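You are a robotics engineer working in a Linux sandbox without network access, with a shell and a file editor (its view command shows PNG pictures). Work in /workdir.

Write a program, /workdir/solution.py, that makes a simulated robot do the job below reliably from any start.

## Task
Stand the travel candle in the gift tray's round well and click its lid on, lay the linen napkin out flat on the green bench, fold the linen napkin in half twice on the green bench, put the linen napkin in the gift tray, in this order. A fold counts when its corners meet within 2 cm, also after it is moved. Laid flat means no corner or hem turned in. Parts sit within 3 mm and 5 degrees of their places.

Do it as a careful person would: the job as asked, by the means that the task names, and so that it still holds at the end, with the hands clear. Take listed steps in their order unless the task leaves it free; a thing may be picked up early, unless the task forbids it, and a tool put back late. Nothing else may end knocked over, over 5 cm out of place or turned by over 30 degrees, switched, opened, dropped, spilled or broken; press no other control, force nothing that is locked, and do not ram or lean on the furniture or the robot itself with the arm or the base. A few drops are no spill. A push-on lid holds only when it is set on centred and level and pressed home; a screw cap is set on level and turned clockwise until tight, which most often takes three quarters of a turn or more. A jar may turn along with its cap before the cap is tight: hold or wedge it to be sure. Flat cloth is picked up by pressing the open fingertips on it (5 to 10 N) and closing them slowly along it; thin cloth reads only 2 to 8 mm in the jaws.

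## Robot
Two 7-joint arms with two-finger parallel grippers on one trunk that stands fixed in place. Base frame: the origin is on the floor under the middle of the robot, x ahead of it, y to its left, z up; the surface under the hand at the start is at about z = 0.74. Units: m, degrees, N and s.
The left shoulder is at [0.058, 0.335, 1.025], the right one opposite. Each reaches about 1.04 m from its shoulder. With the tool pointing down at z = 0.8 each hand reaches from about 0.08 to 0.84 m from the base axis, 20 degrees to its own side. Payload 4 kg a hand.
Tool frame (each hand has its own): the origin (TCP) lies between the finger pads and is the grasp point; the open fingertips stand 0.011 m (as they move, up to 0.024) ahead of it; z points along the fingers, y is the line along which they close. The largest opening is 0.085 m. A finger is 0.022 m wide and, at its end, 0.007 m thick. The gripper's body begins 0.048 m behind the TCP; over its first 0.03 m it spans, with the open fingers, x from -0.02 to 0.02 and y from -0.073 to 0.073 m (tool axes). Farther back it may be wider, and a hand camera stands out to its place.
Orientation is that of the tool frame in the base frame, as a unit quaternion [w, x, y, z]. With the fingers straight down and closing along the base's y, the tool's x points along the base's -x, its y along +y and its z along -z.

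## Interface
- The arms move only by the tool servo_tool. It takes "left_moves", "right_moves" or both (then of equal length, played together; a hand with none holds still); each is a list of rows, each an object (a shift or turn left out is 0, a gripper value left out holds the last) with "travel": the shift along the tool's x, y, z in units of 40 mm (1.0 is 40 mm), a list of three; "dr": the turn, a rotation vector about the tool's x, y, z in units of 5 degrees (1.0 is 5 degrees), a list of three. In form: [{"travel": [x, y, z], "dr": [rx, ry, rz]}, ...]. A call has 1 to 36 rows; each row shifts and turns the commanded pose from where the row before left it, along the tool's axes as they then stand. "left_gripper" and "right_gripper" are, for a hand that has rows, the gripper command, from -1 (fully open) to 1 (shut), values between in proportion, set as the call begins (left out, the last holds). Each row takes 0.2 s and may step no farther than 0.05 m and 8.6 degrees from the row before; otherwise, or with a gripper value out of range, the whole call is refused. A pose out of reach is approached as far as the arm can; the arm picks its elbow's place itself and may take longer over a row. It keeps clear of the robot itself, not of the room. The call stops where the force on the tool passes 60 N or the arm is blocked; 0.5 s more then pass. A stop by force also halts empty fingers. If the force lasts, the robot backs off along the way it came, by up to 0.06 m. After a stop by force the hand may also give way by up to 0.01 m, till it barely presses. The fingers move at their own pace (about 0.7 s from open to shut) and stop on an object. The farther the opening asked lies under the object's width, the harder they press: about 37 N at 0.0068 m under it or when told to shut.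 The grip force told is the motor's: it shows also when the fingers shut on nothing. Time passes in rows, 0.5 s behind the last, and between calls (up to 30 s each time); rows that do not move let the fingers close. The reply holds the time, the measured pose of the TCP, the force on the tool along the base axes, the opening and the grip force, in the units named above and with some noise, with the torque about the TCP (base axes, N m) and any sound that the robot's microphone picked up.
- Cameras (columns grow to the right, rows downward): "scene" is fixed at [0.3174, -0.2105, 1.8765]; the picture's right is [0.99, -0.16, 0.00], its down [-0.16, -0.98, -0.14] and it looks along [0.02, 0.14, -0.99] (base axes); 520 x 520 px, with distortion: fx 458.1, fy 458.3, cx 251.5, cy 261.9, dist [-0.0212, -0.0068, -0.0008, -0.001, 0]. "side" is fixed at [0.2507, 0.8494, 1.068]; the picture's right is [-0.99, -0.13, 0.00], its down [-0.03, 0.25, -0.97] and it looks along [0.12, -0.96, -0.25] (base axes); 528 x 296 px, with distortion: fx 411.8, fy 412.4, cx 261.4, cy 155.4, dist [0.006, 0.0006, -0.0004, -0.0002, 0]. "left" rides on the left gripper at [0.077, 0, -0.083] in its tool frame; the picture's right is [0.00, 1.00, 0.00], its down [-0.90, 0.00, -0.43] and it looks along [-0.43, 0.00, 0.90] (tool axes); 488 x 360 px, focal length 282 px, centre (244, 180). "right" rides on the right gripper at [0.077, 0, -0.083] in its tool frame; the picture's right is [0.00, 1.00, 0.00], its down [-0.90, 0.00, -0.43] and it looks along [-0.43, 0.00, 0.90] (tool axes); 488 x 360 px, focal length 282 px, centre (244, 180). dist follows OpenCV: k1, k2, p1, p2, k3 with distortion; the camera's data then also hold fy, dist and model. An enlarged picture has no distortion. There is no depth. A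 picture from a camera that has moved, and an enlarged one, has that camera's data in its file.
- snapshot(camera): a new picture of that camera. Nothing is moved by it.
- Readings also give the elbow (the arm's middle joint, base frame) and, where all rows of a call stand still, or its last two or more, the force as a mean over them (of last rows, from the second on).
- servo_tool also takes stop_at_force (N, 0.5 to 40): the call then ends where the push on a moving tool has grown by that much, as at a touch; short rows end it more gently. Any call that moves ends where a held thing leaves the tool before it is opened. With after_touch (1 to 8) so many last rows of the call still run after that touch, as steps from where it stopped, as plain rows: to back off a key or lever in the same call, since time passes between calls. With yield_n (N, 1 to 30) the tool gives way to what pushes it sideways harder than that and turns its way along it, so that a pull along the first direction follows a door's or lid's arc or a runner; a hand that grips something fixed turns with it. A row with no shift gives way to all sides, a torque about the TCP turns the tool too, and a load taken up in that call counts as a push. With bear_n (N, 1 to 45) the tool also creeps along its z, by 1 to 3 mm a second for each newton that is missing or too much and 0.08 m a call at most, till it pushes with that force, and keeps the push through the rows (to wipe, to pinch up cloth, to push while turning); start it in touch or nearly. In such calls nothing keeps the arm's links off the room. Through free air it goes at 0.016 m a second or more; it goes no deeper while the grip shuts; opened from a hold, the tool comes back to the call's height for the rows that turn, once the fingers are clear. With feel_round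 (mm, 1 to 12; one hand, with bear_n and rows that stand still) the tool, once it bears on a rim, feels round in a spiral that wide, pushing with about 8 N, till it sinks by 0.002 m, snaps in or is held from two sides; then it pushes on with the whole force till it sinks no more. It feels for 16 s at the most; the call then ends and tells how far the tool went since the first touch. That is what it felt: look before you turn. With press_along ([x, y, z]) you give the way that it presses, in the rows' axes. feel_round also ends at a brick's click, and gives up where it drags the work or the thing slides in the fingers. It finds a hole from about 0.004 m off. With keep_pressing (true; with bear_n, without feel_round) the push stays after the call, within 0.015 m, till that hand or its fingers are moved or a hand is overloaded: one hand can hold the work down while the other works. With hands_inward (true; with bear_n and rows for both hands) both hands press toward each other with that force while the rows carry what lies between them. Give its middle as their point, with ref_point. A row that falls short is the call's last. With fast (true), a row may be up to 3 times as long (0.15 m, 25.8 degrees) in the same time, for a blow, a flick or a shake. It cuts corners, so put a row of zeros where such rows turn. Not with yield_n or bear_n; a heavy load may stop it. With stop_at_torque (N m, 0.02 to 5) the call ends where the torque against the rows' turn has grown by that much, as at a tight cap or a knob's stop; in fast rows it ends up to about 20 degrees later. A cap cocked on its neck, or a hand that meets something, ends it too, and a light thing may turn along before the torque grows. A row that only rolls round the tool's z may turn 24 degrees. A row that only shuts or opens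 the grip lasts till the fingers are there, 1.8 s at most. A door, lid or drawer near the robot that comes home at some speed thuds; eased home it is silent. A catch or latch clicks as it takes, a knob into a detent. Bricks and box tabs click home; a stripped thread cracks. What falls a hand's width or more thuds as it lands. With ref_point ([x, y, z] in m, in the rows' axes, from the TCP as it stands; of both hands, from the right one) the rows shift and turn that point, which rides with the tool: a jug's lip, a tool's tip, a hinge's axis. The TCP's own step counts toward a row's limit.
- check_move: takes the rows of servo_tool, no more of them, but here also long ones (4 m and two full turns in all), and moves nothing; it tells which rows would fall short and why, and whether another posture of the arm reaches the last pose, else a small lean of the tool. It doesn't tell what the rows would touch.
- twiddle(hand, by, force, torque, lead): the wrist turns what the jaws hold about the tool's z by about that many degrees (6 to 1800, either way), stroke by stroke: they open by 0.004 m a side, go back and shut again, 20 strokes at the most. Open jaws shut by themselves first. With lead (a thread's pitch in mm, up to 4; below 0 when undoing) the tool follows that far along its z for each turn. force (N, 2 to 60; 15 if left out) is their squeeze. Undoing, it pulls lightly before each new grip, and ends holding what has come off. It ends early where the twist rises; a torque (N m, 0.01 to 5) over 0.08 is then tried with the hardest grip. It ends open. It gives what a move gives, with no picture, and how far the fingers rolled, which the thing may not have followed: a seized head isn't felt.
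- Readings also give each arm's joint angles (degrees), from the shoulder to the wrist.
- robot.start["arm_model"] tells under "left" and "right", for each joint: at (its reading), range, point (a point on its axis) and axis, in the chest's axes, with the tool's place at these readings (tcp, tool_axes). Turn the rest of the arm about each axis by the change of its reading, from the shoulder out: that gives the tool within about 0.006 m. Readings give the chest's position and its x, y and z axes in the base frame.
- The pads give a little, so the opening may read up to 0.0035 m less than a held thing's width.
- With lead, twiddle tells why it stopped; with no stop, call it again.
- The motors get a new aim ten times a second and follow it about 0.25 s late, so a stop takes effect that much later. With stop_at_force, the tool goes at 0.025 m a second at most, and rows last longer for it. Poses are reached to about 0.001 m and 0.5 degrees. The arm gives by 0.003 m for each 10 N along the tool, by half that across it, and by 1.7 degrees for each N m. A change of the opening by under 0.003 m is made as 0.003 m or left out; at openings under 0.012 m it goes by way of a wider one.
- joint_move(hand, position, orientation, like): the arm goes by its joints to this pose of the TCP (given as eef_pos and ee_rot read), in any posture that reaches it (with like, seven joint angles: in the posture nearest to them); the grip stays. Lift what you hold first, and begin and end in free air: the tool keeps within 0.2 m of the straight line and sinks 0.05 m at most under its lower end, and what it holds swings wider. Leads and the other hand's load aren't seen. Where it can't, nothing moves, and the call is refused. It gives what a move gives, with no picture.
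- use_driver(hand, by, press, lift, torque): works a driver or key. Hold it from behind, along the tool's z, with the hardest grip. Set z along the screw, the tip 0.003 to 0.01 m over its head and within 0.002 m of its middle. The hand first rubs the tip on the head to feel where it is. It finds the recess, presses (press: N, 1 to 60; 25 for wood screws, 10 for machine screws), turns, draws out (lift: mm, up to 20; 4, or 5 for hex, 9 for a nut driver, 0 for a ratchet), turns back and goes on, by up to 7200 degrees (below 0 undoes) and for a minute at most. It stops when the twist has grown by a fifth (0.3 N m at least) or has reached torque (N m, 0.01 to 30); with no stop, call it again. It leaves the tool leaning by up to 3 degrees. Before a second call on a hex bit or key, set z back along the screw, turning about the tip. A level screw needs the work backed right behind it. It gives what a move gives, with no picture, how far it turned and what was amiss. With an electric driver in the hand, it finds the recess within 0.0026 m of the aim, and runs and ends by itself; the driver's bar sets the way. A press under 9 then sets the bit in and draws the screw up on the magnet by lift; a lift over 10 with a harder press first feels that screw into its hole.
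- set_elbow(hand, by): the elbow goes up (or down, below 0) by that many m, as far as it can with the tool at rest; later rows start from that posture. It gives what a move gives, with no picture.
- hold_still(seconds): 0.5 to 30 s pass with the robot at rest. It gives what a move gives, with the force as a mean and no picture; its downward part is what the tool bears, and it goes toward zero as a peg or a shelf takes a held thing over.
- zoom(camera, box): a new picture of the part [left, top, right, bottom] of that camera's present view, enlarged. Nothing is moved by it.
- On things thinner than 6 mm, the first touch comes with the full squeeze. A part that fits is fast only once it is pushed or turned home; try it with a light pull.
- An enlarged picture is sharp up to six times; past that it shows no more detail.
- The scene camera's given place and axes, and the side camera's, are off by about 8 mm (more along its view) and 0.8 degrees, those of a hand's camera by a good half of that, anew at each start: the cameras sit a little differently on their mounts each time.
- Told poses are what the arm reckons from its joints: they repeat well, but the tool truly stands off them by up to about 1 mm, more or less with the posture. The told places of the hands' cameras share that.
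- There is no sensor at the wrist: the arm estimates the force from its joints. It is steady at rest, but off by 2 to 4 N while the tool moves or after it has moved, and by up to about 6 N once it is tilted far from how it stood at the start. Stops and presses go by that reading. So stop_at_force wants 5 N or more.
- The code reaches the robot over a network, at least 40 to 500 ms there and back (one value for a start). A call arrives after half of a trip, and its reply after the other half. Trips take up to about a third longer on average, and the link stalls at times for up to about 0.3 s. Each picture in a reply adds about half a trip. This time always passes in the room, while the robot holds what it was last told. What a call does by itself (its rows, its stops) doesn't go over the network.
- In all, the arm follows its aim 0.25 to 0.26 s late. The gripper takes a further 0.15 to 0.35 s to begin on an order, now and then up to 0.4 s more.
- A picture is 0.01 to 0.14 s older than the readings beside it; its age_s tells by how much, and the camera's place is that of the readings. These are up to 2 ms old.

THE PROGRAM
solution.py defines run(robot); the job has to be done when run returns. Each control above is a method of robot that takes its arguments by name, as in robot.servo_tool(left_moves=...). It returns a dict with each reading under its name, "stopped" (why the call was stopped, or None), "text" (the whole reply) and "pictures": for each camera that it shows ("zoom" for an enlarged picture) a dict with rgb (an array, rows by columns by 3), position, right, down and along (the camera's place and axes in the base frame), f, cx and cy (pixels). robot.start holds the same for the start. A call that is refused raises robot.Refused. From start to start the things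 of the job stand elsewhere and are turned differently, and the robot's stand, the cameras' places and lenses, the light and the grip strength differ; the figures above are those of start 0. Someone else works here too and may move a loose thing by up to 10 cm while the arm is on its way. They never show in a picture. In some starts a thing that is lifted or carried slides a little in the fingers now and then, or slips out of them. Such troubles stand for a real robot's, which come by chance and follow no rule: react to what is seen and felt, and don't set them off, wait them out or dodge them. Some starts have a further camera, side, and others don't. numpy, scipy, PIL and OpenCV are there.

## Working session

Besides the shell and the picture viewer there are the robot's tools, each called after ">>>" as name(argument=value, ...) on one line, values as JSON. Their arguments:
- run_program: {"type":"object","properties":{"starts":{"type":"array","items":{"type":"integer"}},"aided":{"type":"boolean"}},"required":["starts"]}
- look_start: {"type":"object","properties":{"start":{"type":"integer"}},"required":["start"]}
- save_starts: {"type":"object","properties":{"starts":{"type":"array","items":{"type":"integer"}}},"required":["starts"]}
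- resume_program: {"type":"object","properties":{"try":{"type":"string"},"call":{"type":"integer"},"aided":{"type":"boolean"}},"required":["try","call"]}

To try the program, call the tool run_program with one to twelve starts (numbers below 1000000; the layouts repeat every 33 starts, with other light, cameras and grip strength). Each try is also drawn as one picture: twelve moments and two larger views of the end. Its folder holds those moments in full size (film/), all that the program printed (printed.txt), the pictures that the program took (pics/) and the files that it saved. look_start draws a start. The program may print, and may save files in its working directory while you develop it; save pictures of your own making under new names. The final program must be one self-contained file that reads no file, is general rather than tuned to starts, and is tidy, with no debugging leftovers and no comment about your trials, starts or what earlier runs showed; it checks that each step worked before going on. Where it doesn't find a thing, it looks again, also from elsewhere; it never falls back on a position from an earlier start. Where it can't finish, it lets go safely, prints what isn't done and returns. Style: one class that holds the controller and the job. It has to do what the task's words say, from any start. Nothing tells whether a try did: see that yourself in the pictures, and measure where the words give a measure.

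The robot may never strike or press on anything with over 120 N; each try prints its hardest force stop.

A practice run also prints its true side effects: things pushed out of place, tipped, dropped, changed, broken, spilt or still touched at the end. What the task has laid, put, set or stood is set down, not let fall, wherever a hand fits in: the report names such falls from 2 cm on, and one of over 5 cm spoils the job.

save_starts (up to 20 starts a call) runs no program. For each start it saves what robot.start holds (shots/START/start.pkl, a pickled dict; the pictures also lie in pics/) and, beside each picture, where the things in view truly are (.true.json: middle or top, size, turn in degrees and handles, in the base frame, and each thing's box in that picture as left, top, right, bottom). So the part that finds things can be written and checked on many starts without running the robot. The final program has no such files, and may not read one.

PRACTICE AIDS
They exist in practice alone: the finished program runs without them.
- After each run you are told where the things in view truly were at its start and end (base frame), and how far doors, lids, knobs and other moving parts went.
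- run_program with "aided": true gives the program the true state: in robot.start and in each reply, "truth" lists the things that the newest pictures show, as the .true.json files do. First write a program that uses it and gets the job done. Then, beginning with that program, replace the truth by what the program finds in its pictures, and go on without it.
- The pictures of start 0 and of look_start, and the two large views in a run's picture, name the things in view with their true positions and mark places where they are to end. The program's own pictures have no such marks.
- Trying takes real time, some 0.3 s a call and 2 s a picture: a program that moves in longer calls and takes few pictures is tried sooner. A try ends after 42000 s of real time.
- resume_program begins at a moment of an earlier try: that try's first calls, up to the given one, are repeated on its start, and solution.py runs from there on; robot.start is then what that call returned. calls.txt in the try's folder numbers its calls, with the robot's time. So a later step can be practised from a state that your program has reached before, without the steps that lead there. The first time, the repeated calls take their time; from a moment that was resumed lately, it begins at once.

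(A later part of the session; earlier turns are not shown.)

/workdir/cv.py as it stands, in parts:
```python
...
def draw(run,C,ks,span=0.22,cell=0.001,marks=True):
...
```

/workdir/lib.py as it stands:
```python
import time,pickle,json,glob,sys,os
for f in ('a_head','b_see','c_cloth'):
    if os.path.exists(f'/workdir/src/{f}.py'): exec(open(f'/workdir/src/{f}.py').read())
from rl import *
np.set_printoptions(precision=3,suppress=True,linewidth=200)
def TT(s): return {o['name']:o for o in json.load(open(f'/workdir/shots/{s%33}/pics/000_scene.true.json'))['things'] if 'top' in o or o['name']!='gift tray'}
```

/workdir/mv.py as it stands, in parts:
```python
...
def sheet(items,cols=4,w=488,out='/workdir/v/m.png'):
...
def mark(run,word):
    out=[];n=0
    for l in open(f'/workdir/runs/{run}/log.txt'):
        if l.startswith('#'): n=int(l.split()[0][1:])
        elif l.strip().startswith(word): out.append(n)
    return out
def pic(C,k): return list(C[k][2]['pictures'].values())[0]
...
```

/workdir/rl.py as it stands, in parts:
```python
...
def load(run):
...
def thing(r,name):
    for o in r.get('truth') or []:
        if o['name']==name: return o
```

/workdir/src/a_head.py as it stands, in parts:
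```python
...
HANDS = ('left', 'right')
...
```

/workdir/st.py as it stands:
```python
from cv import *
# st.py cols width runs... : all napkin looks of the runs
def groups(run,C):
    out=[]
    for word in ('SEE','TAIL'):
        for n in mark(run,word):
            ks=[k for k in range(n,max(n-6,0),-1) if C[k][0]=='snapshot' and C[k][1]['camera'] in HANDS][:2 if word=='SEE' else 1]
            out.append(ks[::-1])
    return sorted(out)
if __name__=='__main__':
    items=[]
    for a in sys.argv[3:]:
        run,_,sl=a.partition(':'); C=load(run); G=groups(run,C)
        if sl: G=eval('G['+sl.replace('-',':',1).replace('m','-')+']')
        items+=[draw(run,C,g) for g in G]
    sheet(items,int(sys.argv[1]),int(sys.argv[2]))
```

View /workdir/v/m.png

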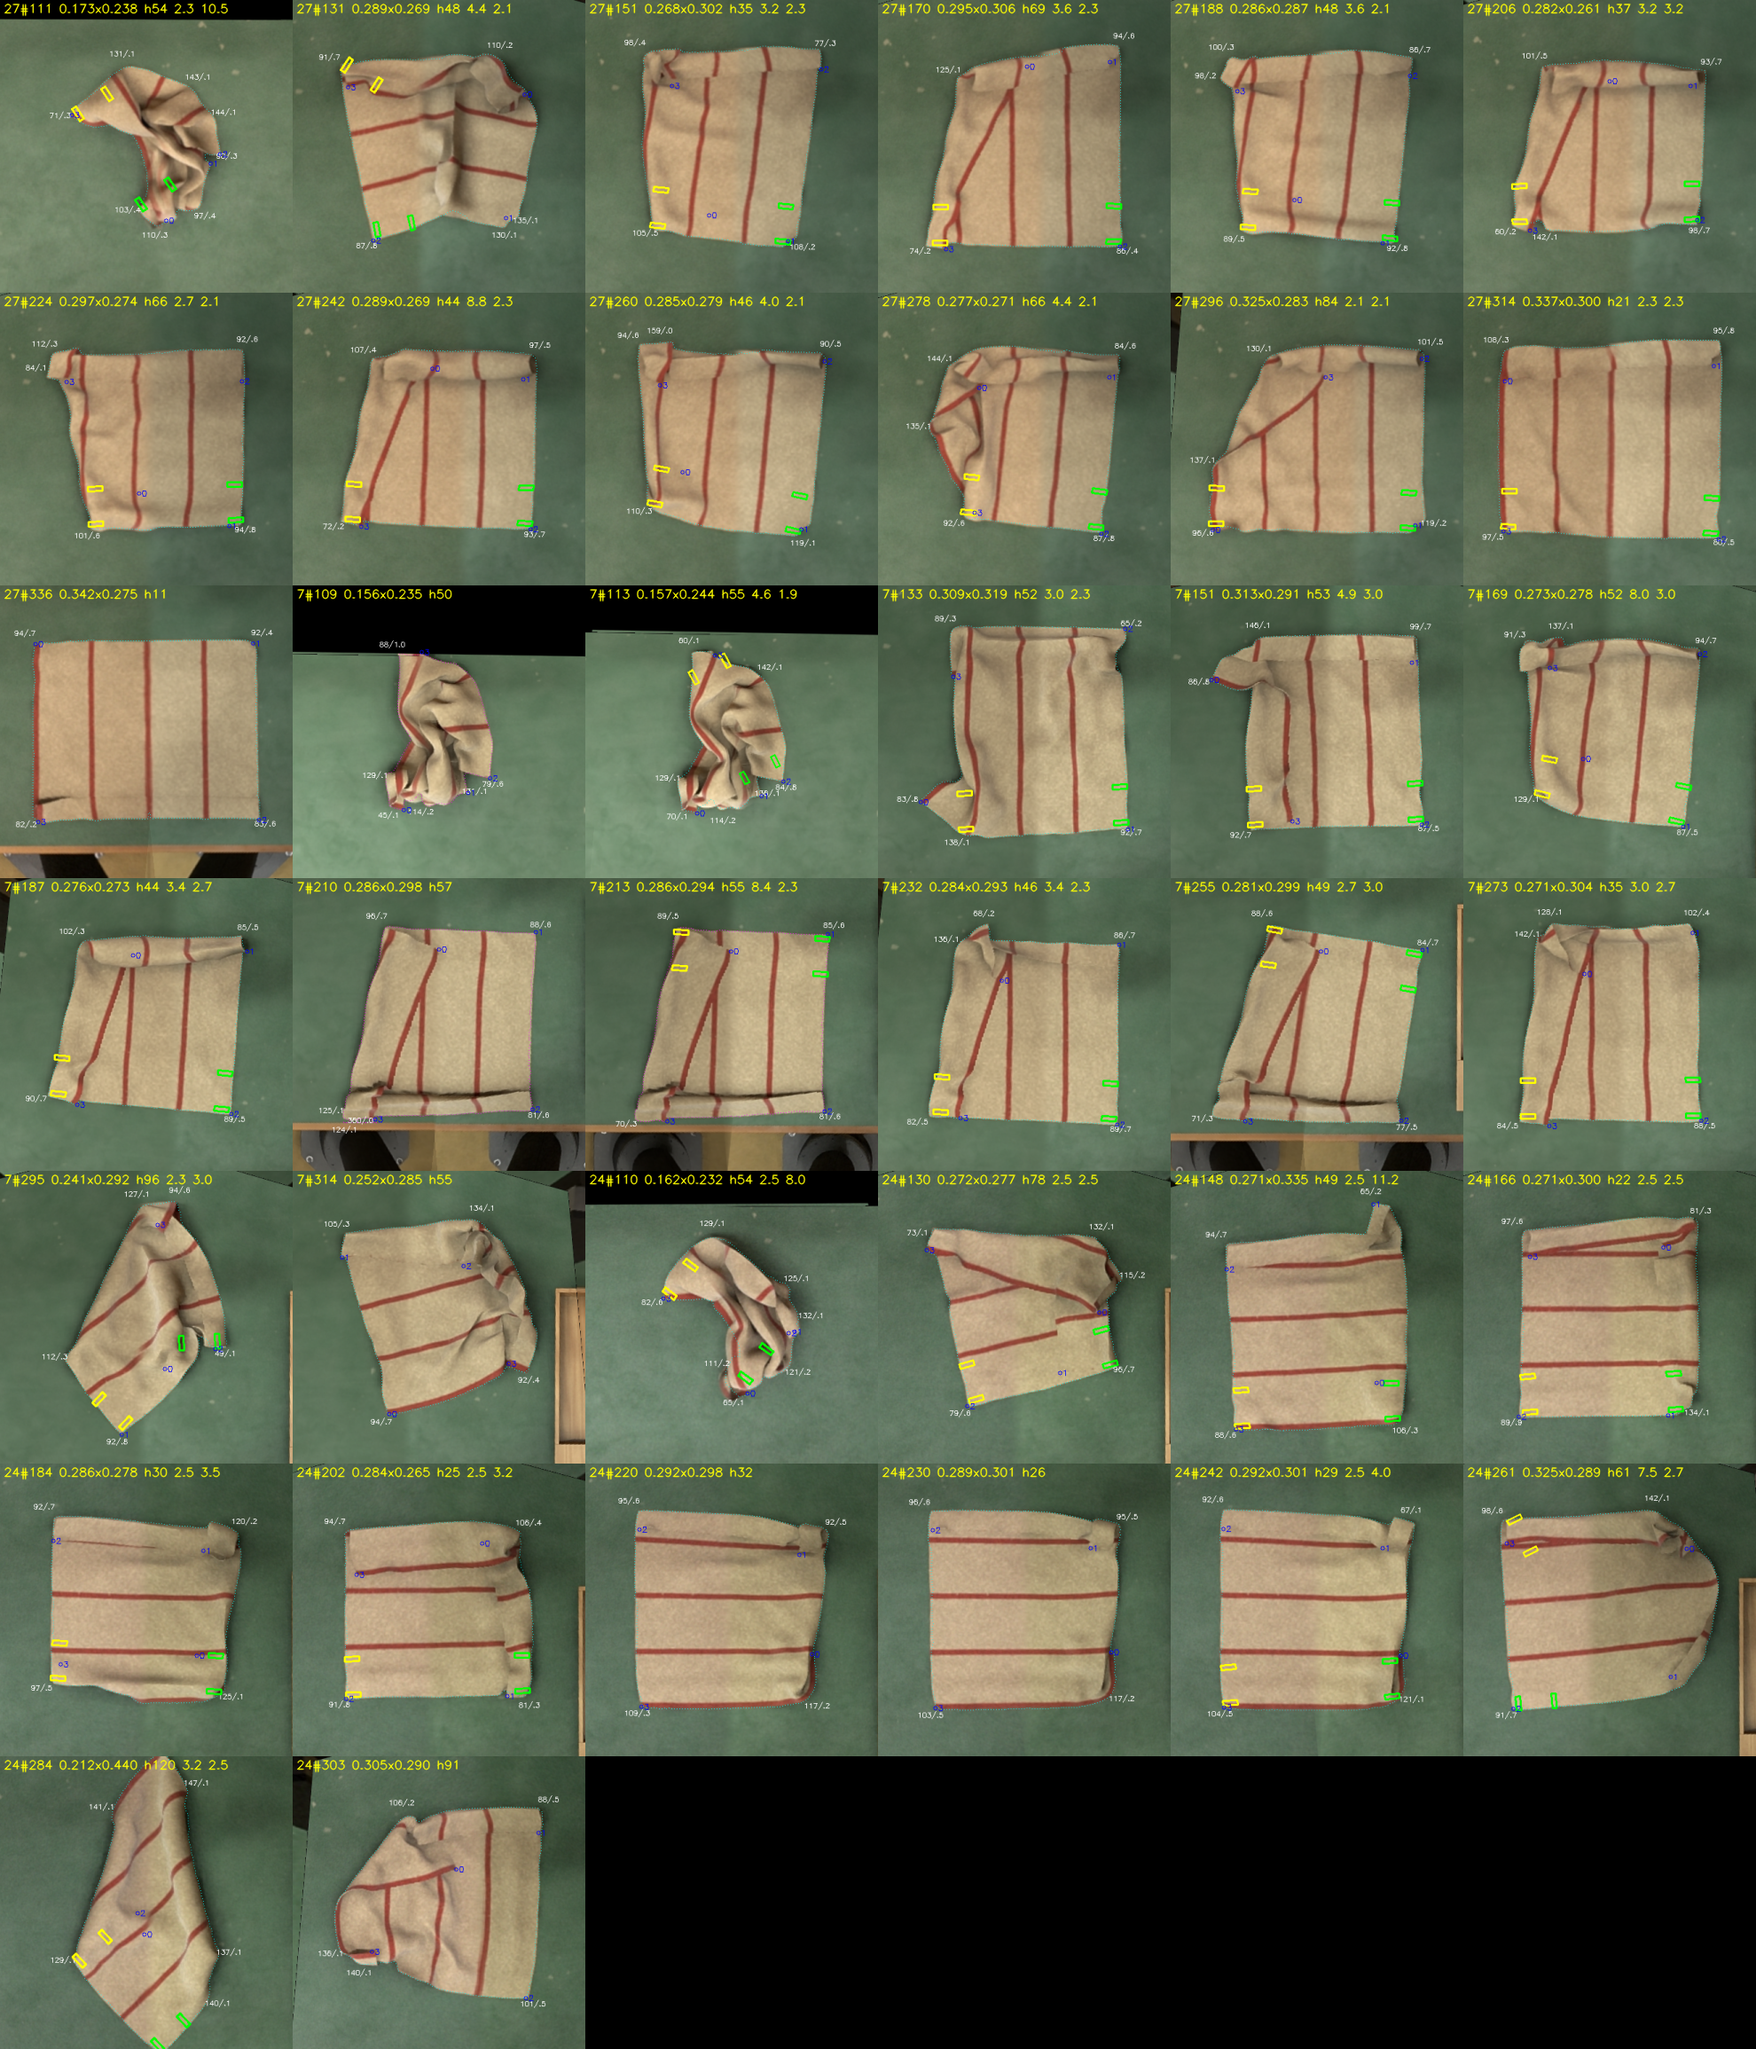

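```bash
cd /workdir; python st.py 6 330 012_start0:1-9 012_start1:1-11 012_start3:1-13 012_start9:2-10 && echo ok
```

```text
ok
```

View /workdir/v/m.png

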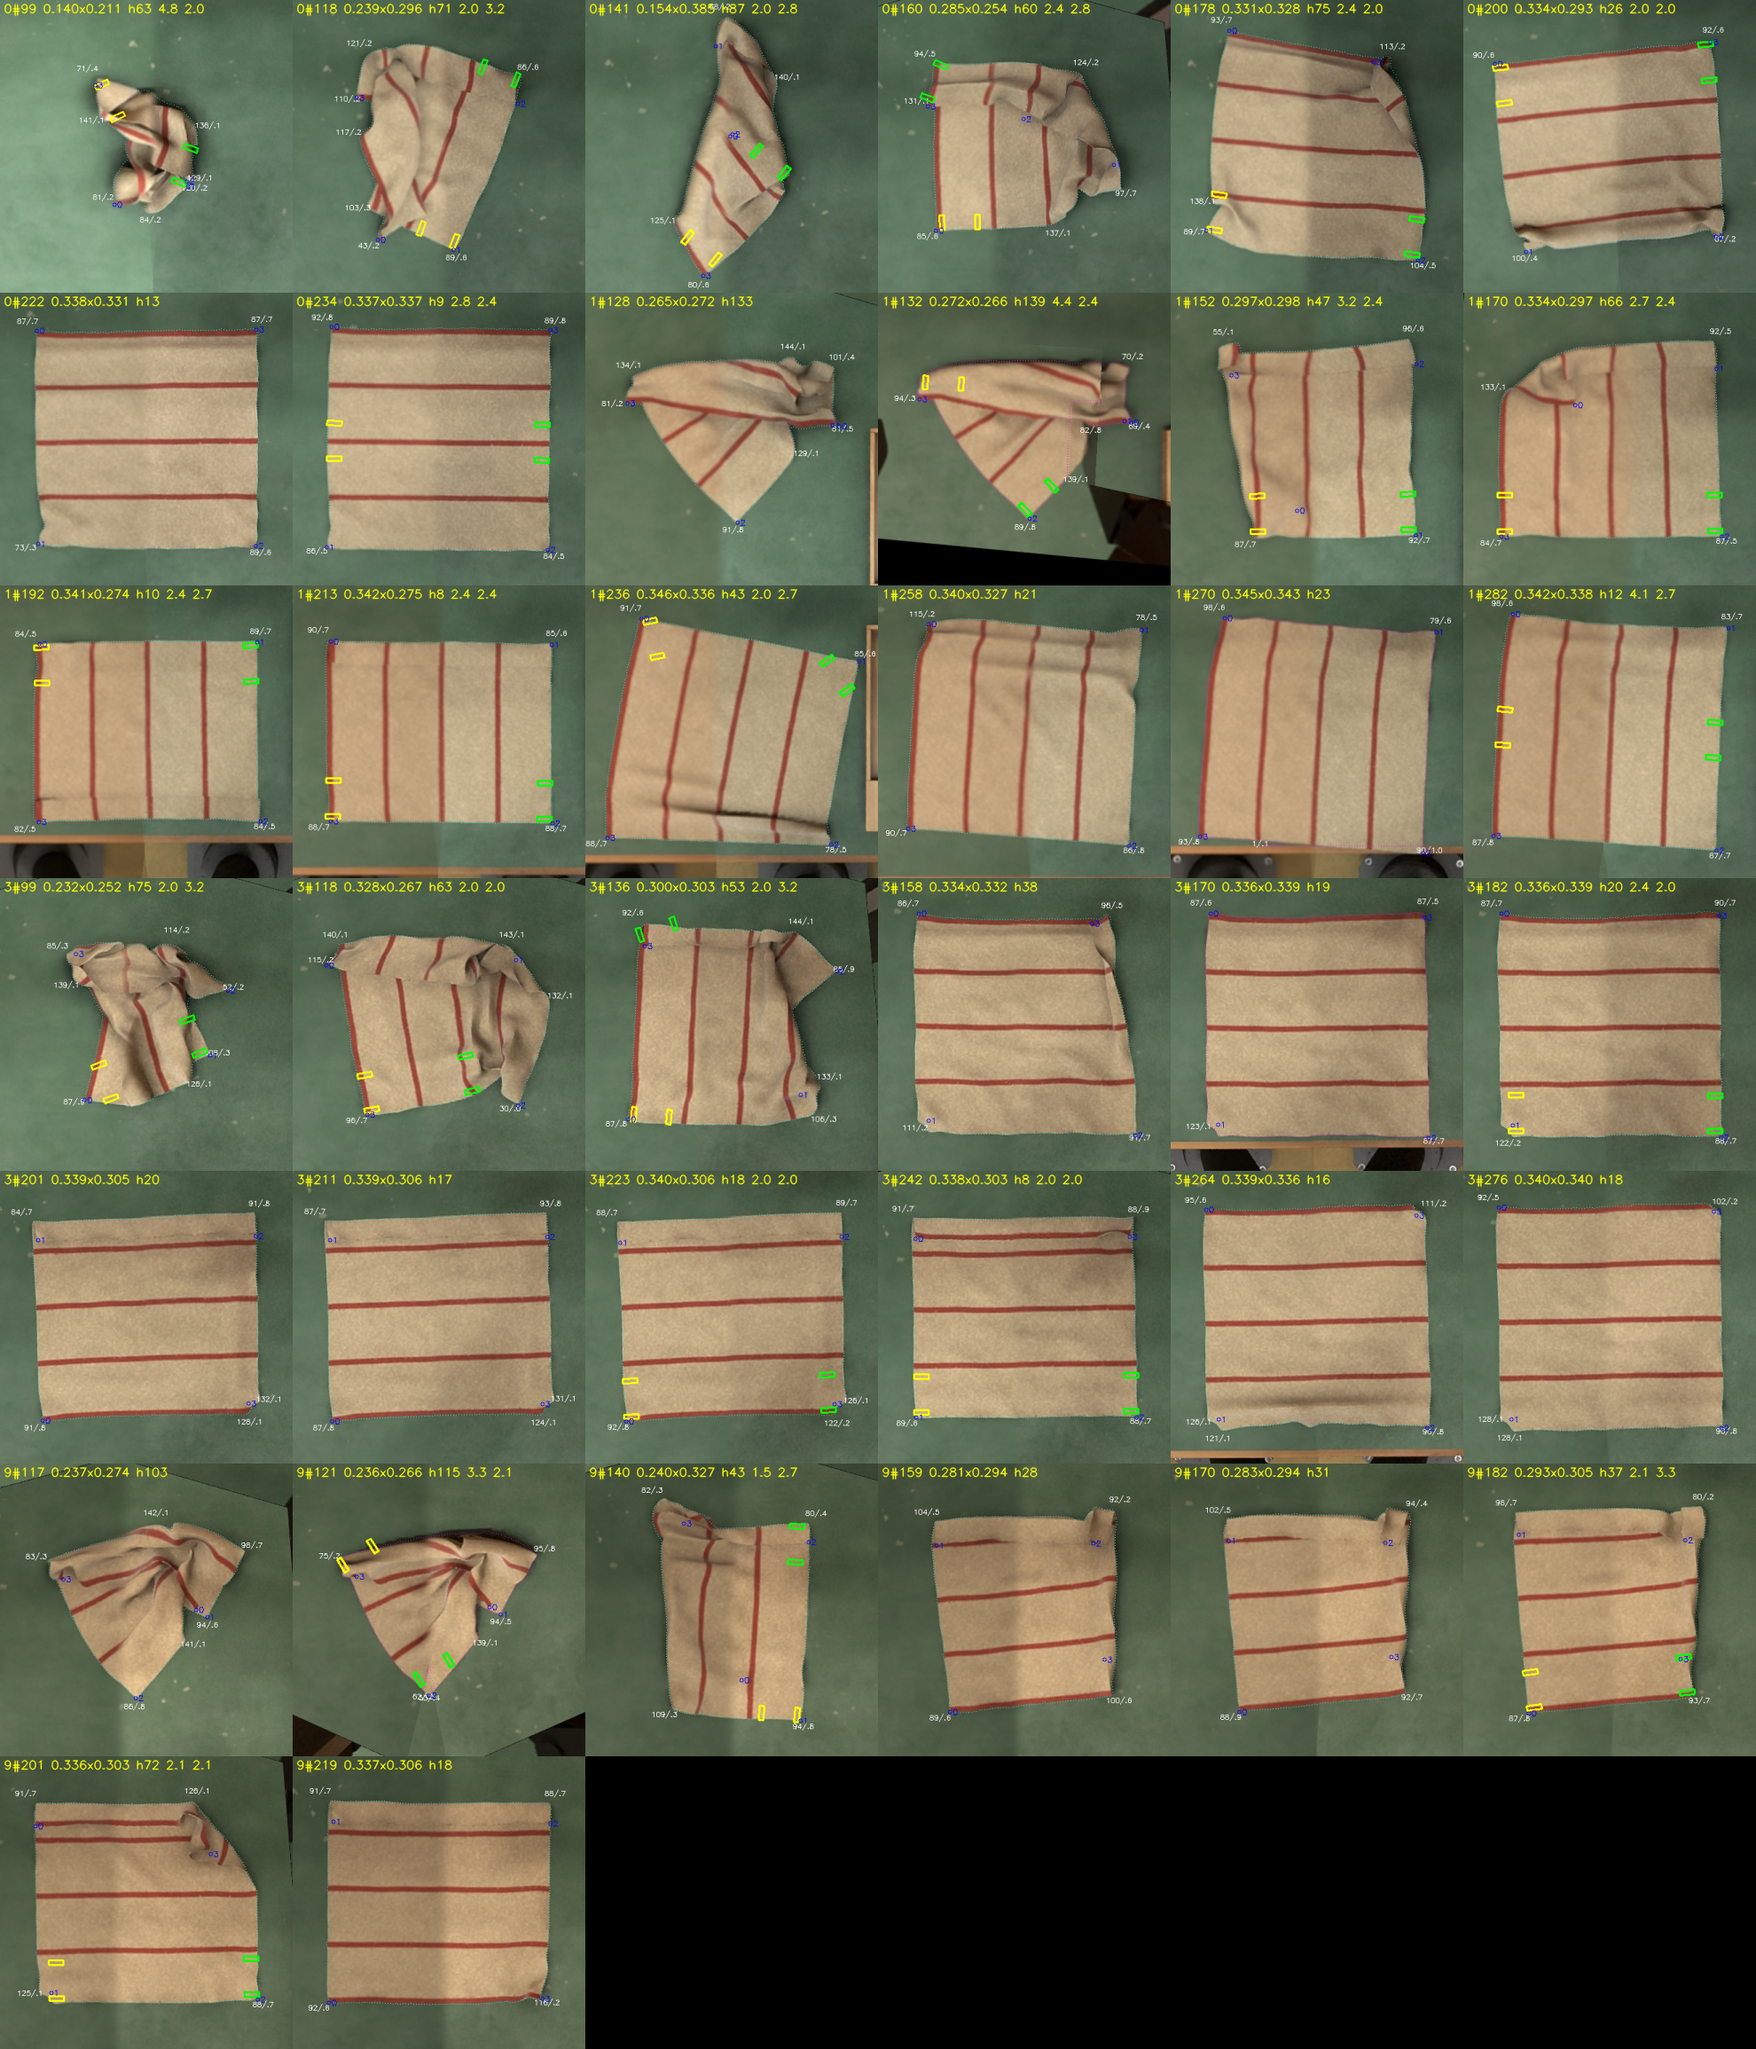

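```bash
cd /workdir; cat > f3.py <<'E'
import sys
from cv import *
from st import groups
# f3.py run... : corner places at each stage, and close top views
items=[]
for run in sys.argv[3:]:
    C=load(run); G=groups(run,C)
    for tag in ('FLAT','FOLD1','FOLD2','MOVED','MISS'):
        for n in mark(run,tag+' '):
            g=[g for g in G if g[-1]<=n][-1]; T=thing(C[g[-1]][2],'linen napkin') or thing(C[g[0]][2],'linen napkin')
            c=np.array(T['own_corners']); 
            print(run,n,tag,[tuple(int(round(x)) for x in (p-[*T['centre'][:2],.74])*1e3) for p in c],T['top_z'])
            if tag!='FLAT':
                t,im=draw(run,C,g,span=.19 if tag=='FOLD1' else .11,cell=.0005); items.append((tag+' '+t,im))
sheet(items,int(sys.argv[1]),int(sys.argv[2]))
E
python f3.py 5 400 012_start{0,1,3,4,5,9,10}
```

```text
012_start0 235 FLAT [(170, 162, 1), (-162, 169, 1), (-166, -164, 5), (165, -168, 1)] 0.746
012_start0 255 FOLD1 [(121, 138, 1), (117, 142, 1), (-184, -2, 5), (-184, -3, 1)] 0.757
012_start0 277 FOLD2 [(81, 63, 2), (84, 61, 3), (66, 92, 1), (74, 91, 1)] 0.765
012_start0 318 MOVED [(95, 41, 1), (84, 41, 5), (75, 84, 1), (86, 81, 1)] 0.788
012_start0 348 MISS [(91, 47, 1), (69, 51, 6), (70, 89, 1), (81, 86, 1)] 0.788
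012_start1 283 FLAT [(178, 148, 1), (157, -177, 4), (-178, -159, 1), (-156, 177, 4)] 0.747
012_start1 303 FOLD1 [(119, 130, 1), (-181, 0, 1), (-189, 2, 1), (108, 148, 2)] 0.763
012_start1 325 FOLD2 [(82, 70, 2), (80, 74, 2), (75, 81, 1), (84, 83, 6)] 0.762
012_start1 363 MOVED [(71, 63, 14), (81, 69, 8), (68, 88, 1), (88, 65, 15)] 0.766
012_start3 289 FLAT [(168, 165, 1), (-152, 150, 1), (-167, -169, 1), (160, -156, 14)] 0.754
012_start3 309 FOLD1 [(119, 139, 1), (112, 136, 2), (-186, 0, 1), (-163, -11, 0)] 0.753
012_start3 331 FOLD2 [(82, 77, 8), (79, 76, 8), (72, 74, 1), (75, 62, 12)] 0.762
012_start3 369 MOVED [(79, 78, 5), (76, 61, 4), (72, 80, 1), (80, 74, 3)] 0.761
012_start4 266 FLAT [(171, 159, 1), (158, -175, 1), (-173, -154, 1), (-156, 169, 2)] 0.748
012_start4 286 FOLD1 [(120, 138, 2), (-185, -5, 3), (-181, -1, 3), (114, 136, 3)] 0.757
012_start4 308 FOLD2 [(82, 76, 4), (78, 76, 1), (65, 80, 2), (79, 73, 7)] 0.759
012_start4 349 MOVED [(97, 39, 3), (92, 38, 1), (38, 87, 6), (41, 74, 22)] 0.788
012_start5 258 FLAT [(-175, 158, 1), (159, 175, 4), (172, -158, 1), (-156, -175, 10)] 0.75
012_start5 278 FOLD1 [(117, 142, 2), (121, 136, 1), (-183, -6, 1), (-184, -1, 12)] 0.755
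012_start5 300 FOLD2 [(84, 91, 1), (83, 84, 1), (77, 63, 1), (52, 52, 0)] 0.771
012_start5 336 MISS [(74, 98, 1), (76, 89, 1), (73, 68, 1), (50, 55, 0)] 0.774
012_start5 367 MISS [(43, 110, 1), (73, 92, 1), (71, 71, 1), (47, 56, 0)] 0.775
012_start9 265 FLAT [(-161, 167, 1), (168, 159, 7), (162, -172, 1), (-169, -159, 1)] 0.759
012_start9 285 FOLD1 [(117, 141, 1), (110, 117, 1), (-184, -5, 1), (-183, -3, 2)] 0.755
012_start9 307 FOLD2 [(80, 81, 9), (77, 71, 2), (77, 79, 1), (54, 85, 3)] 0.768
012_start9 345 MOVED [(68, 87, 4), (72, 81, 2), (71, 81, 1), (39, 64, 1)] 0.758
012_start10 244 FLAT [(175, -159, 1), (-155, -168, 5), (-171, 160, 1), (151, 171, 1)] 0.752
012_start10 264 FOLD1 [(-185, -9, 5), (-176, -2, 9), (117, 147, 1), (108, 140, 1)] 0.753
012_start10 315 FOLD2 [(116, 12, 1), (66, 84, 1), (75, 93, 1), (116, 15, 1)] 0.773
```

View /workdir/v/m.png

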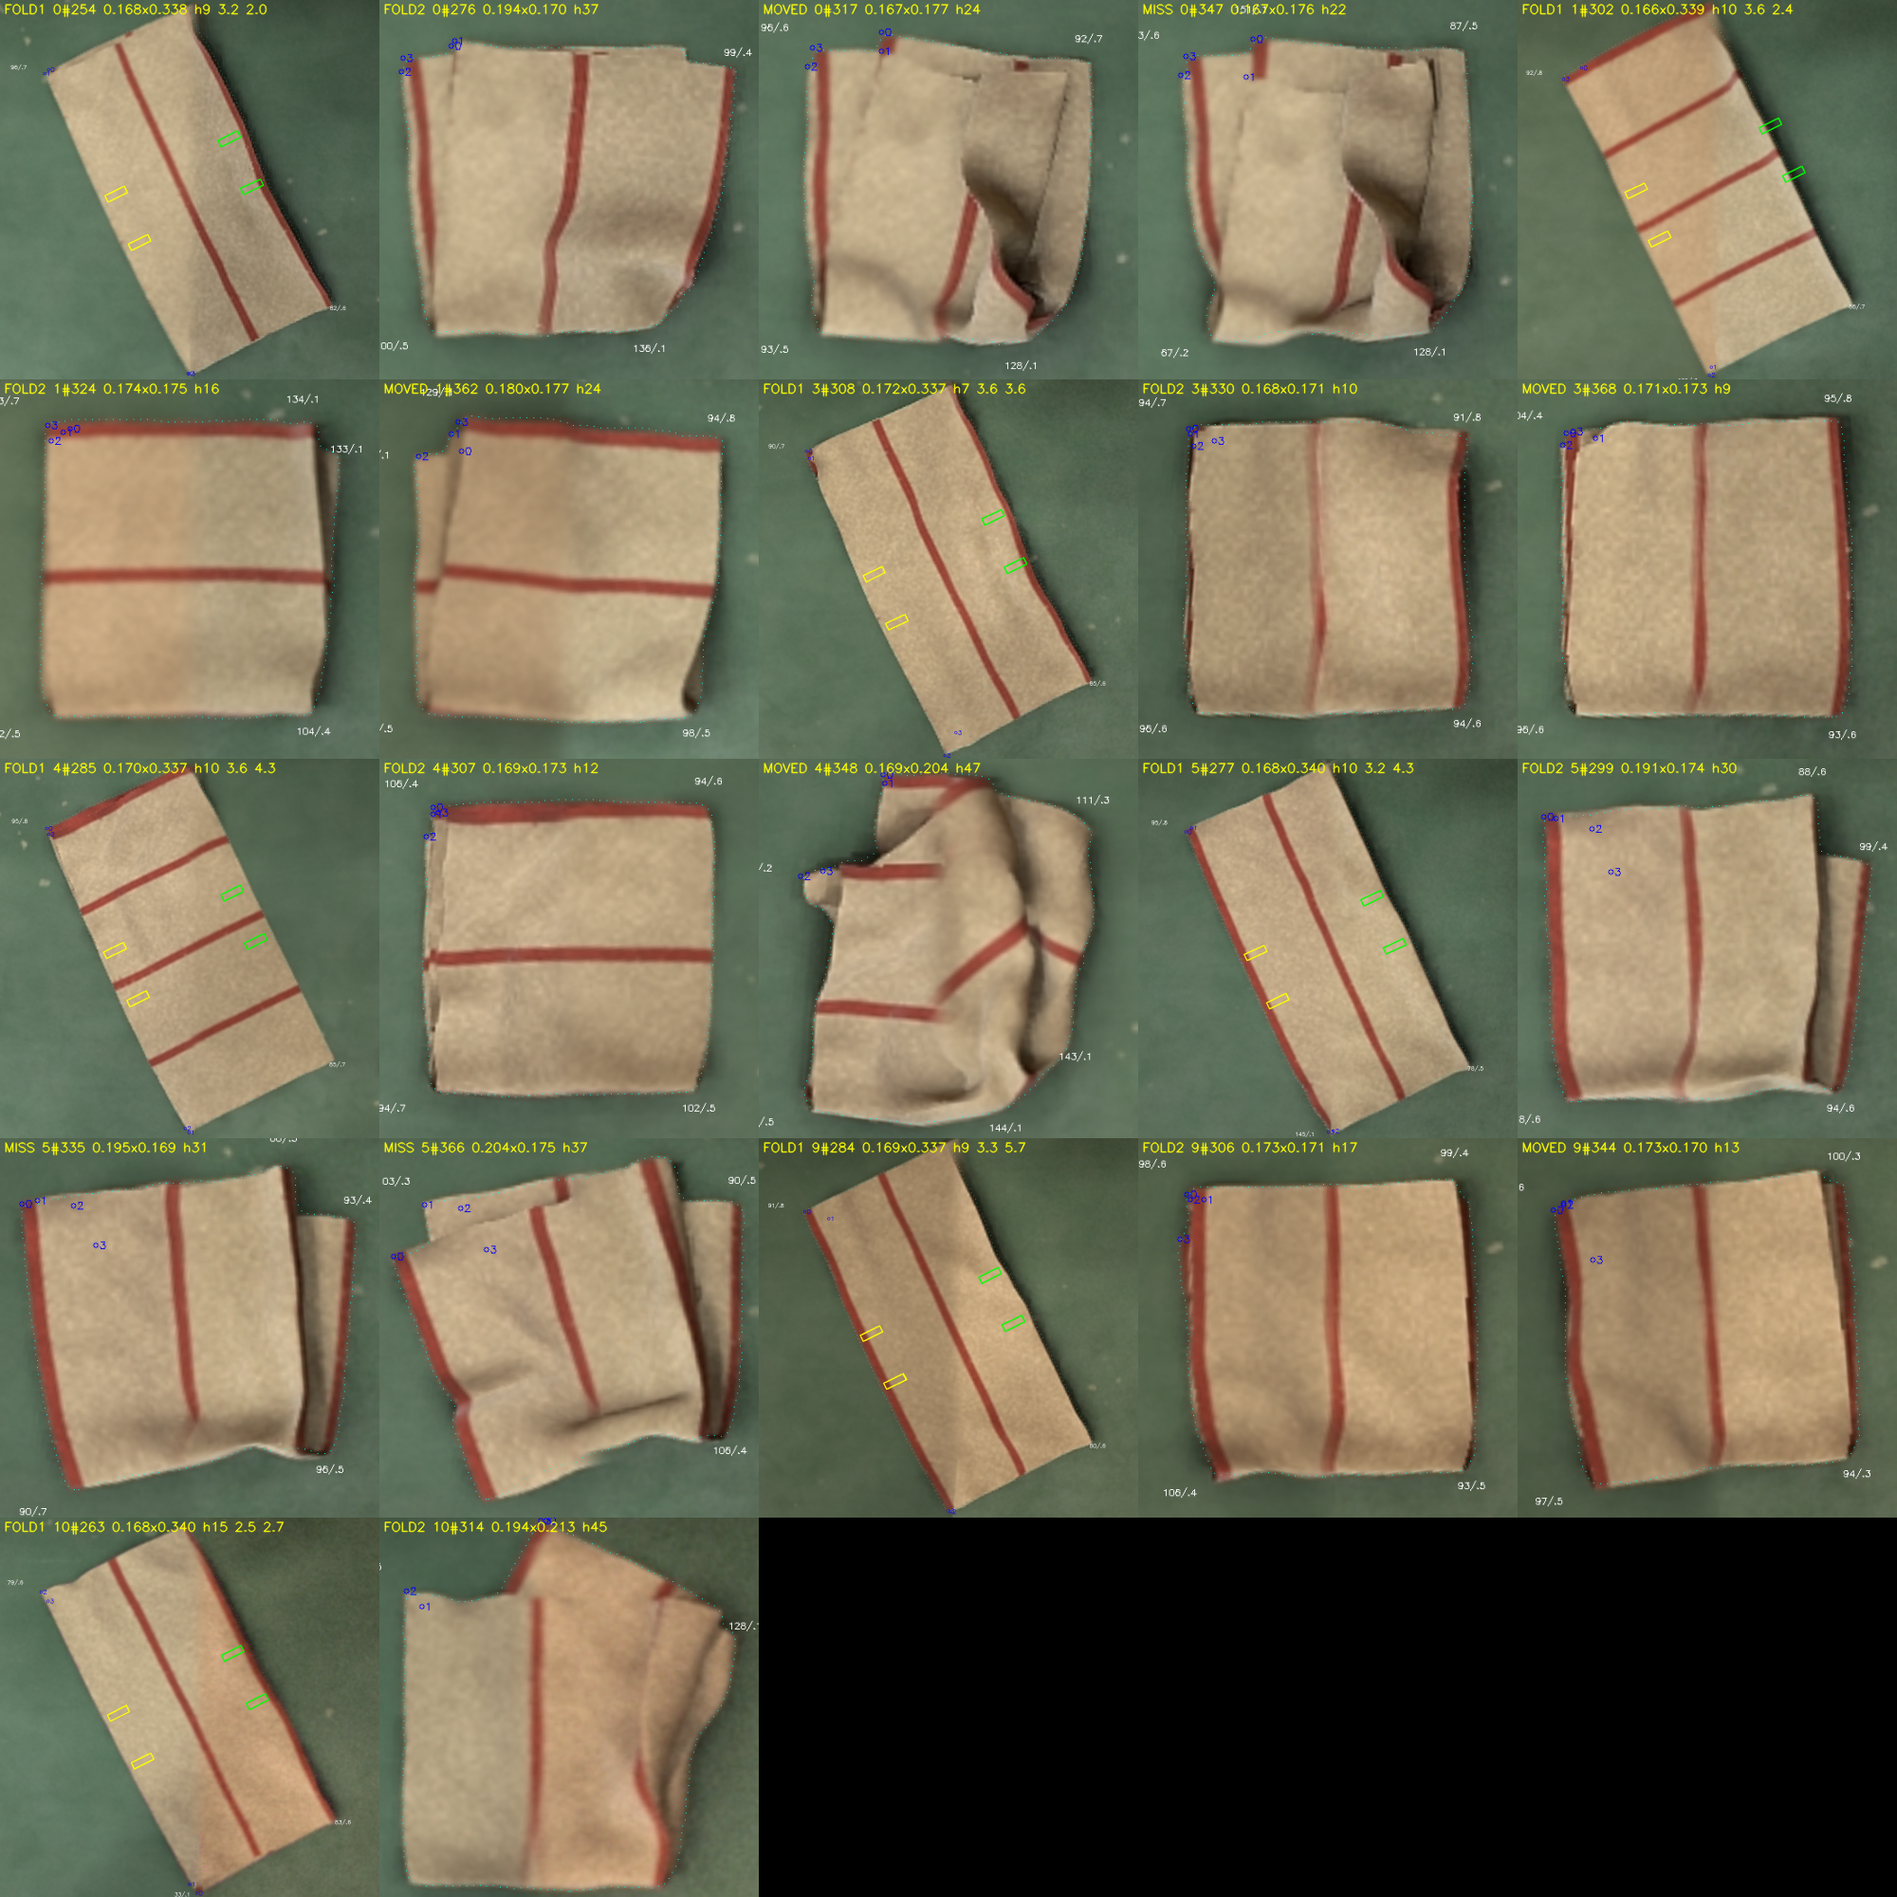

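```bash
cd /workdir; cat > sn.py <<'E'
import sys
from cv import *
# sn.py cols w run:fromtag:totag[:crop] : the working snapshots (not the SEE ones) between two marks
from st import groups
items=[]
for a in sys.argv[3:]:
    run,t0,t1=a.split(':')[:3]; C=load(run); see={k for g in groups(run,C) for k in g}
    lo=mark(run,t0)[0]; hi=([n for n in mark(run,t1) if n>lo]+[len(C)-1])[0]
    for k in range(lo,hi+1):
        if C[k][0]=='snapshot' and k not in see and C[k][1]['camera'] in HANDS:
            h=C[k][1]['camera']; r=C[k][2]; b=C[k-1][2]
            if b.get(h+'_eef_pos',[0,0,2])[2]>1.02: continue
            im=pic(C,k)['rgb']; im=np.clip(im*(230/np.percentile(im,99.5)),0,255).astype(np.uint8)
            if a.count(':')>2: im=im[70:300,100:388]
            items.append((f"{run.split('start')[1]}#{k} w{b.get(h+'_width',0)*1e3:.1f} z{b.get(h+'_eef_pos',[0,0,0])[2]*1e3-740:.0f}",im))
sheet(items,int(sys.argv[1]),int(sys.argv[2]))
E
python sn.py 7 285 012_start{1,3,9}:FOLD2:DONE:c 012_start{0,4,5}:FOLD2:MOVED:c
```

```text
(no output)
```

View /workdir/v/m.png

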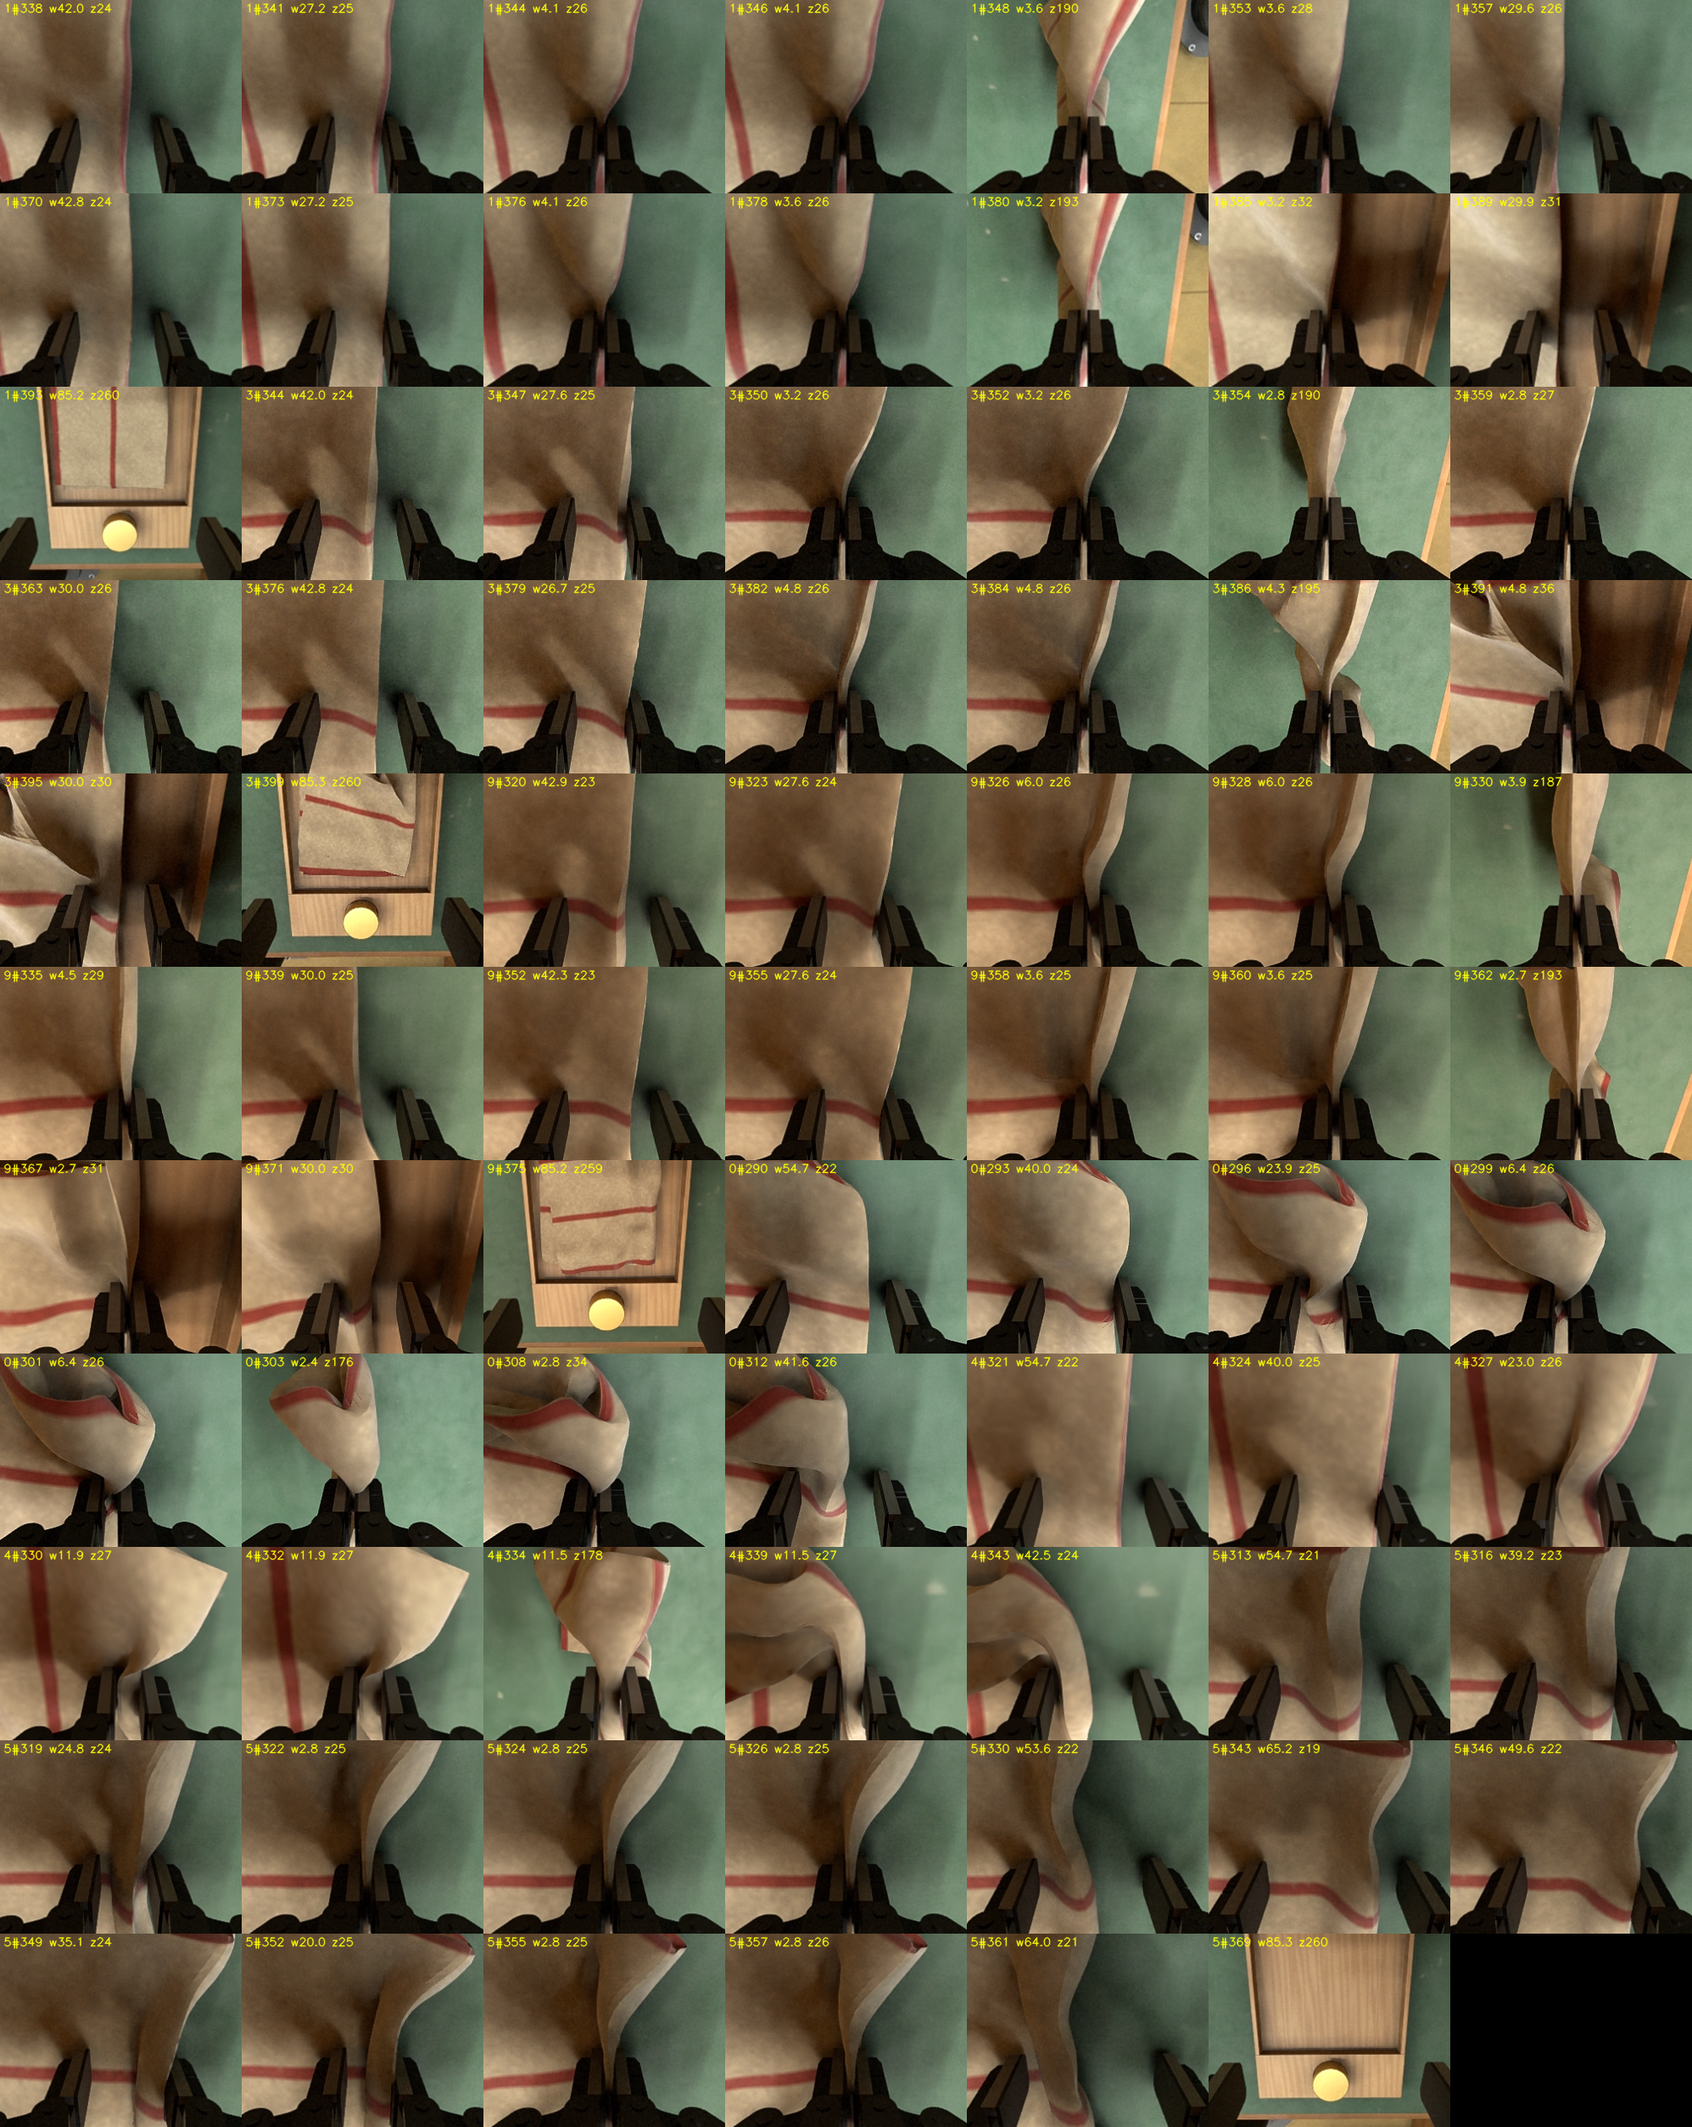

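```bash
cd /workdir; python sn.py 5 390 012_start{0,1,3,4,5,9}:FLAT:FOLD2:c
```

```text
(no output)
```

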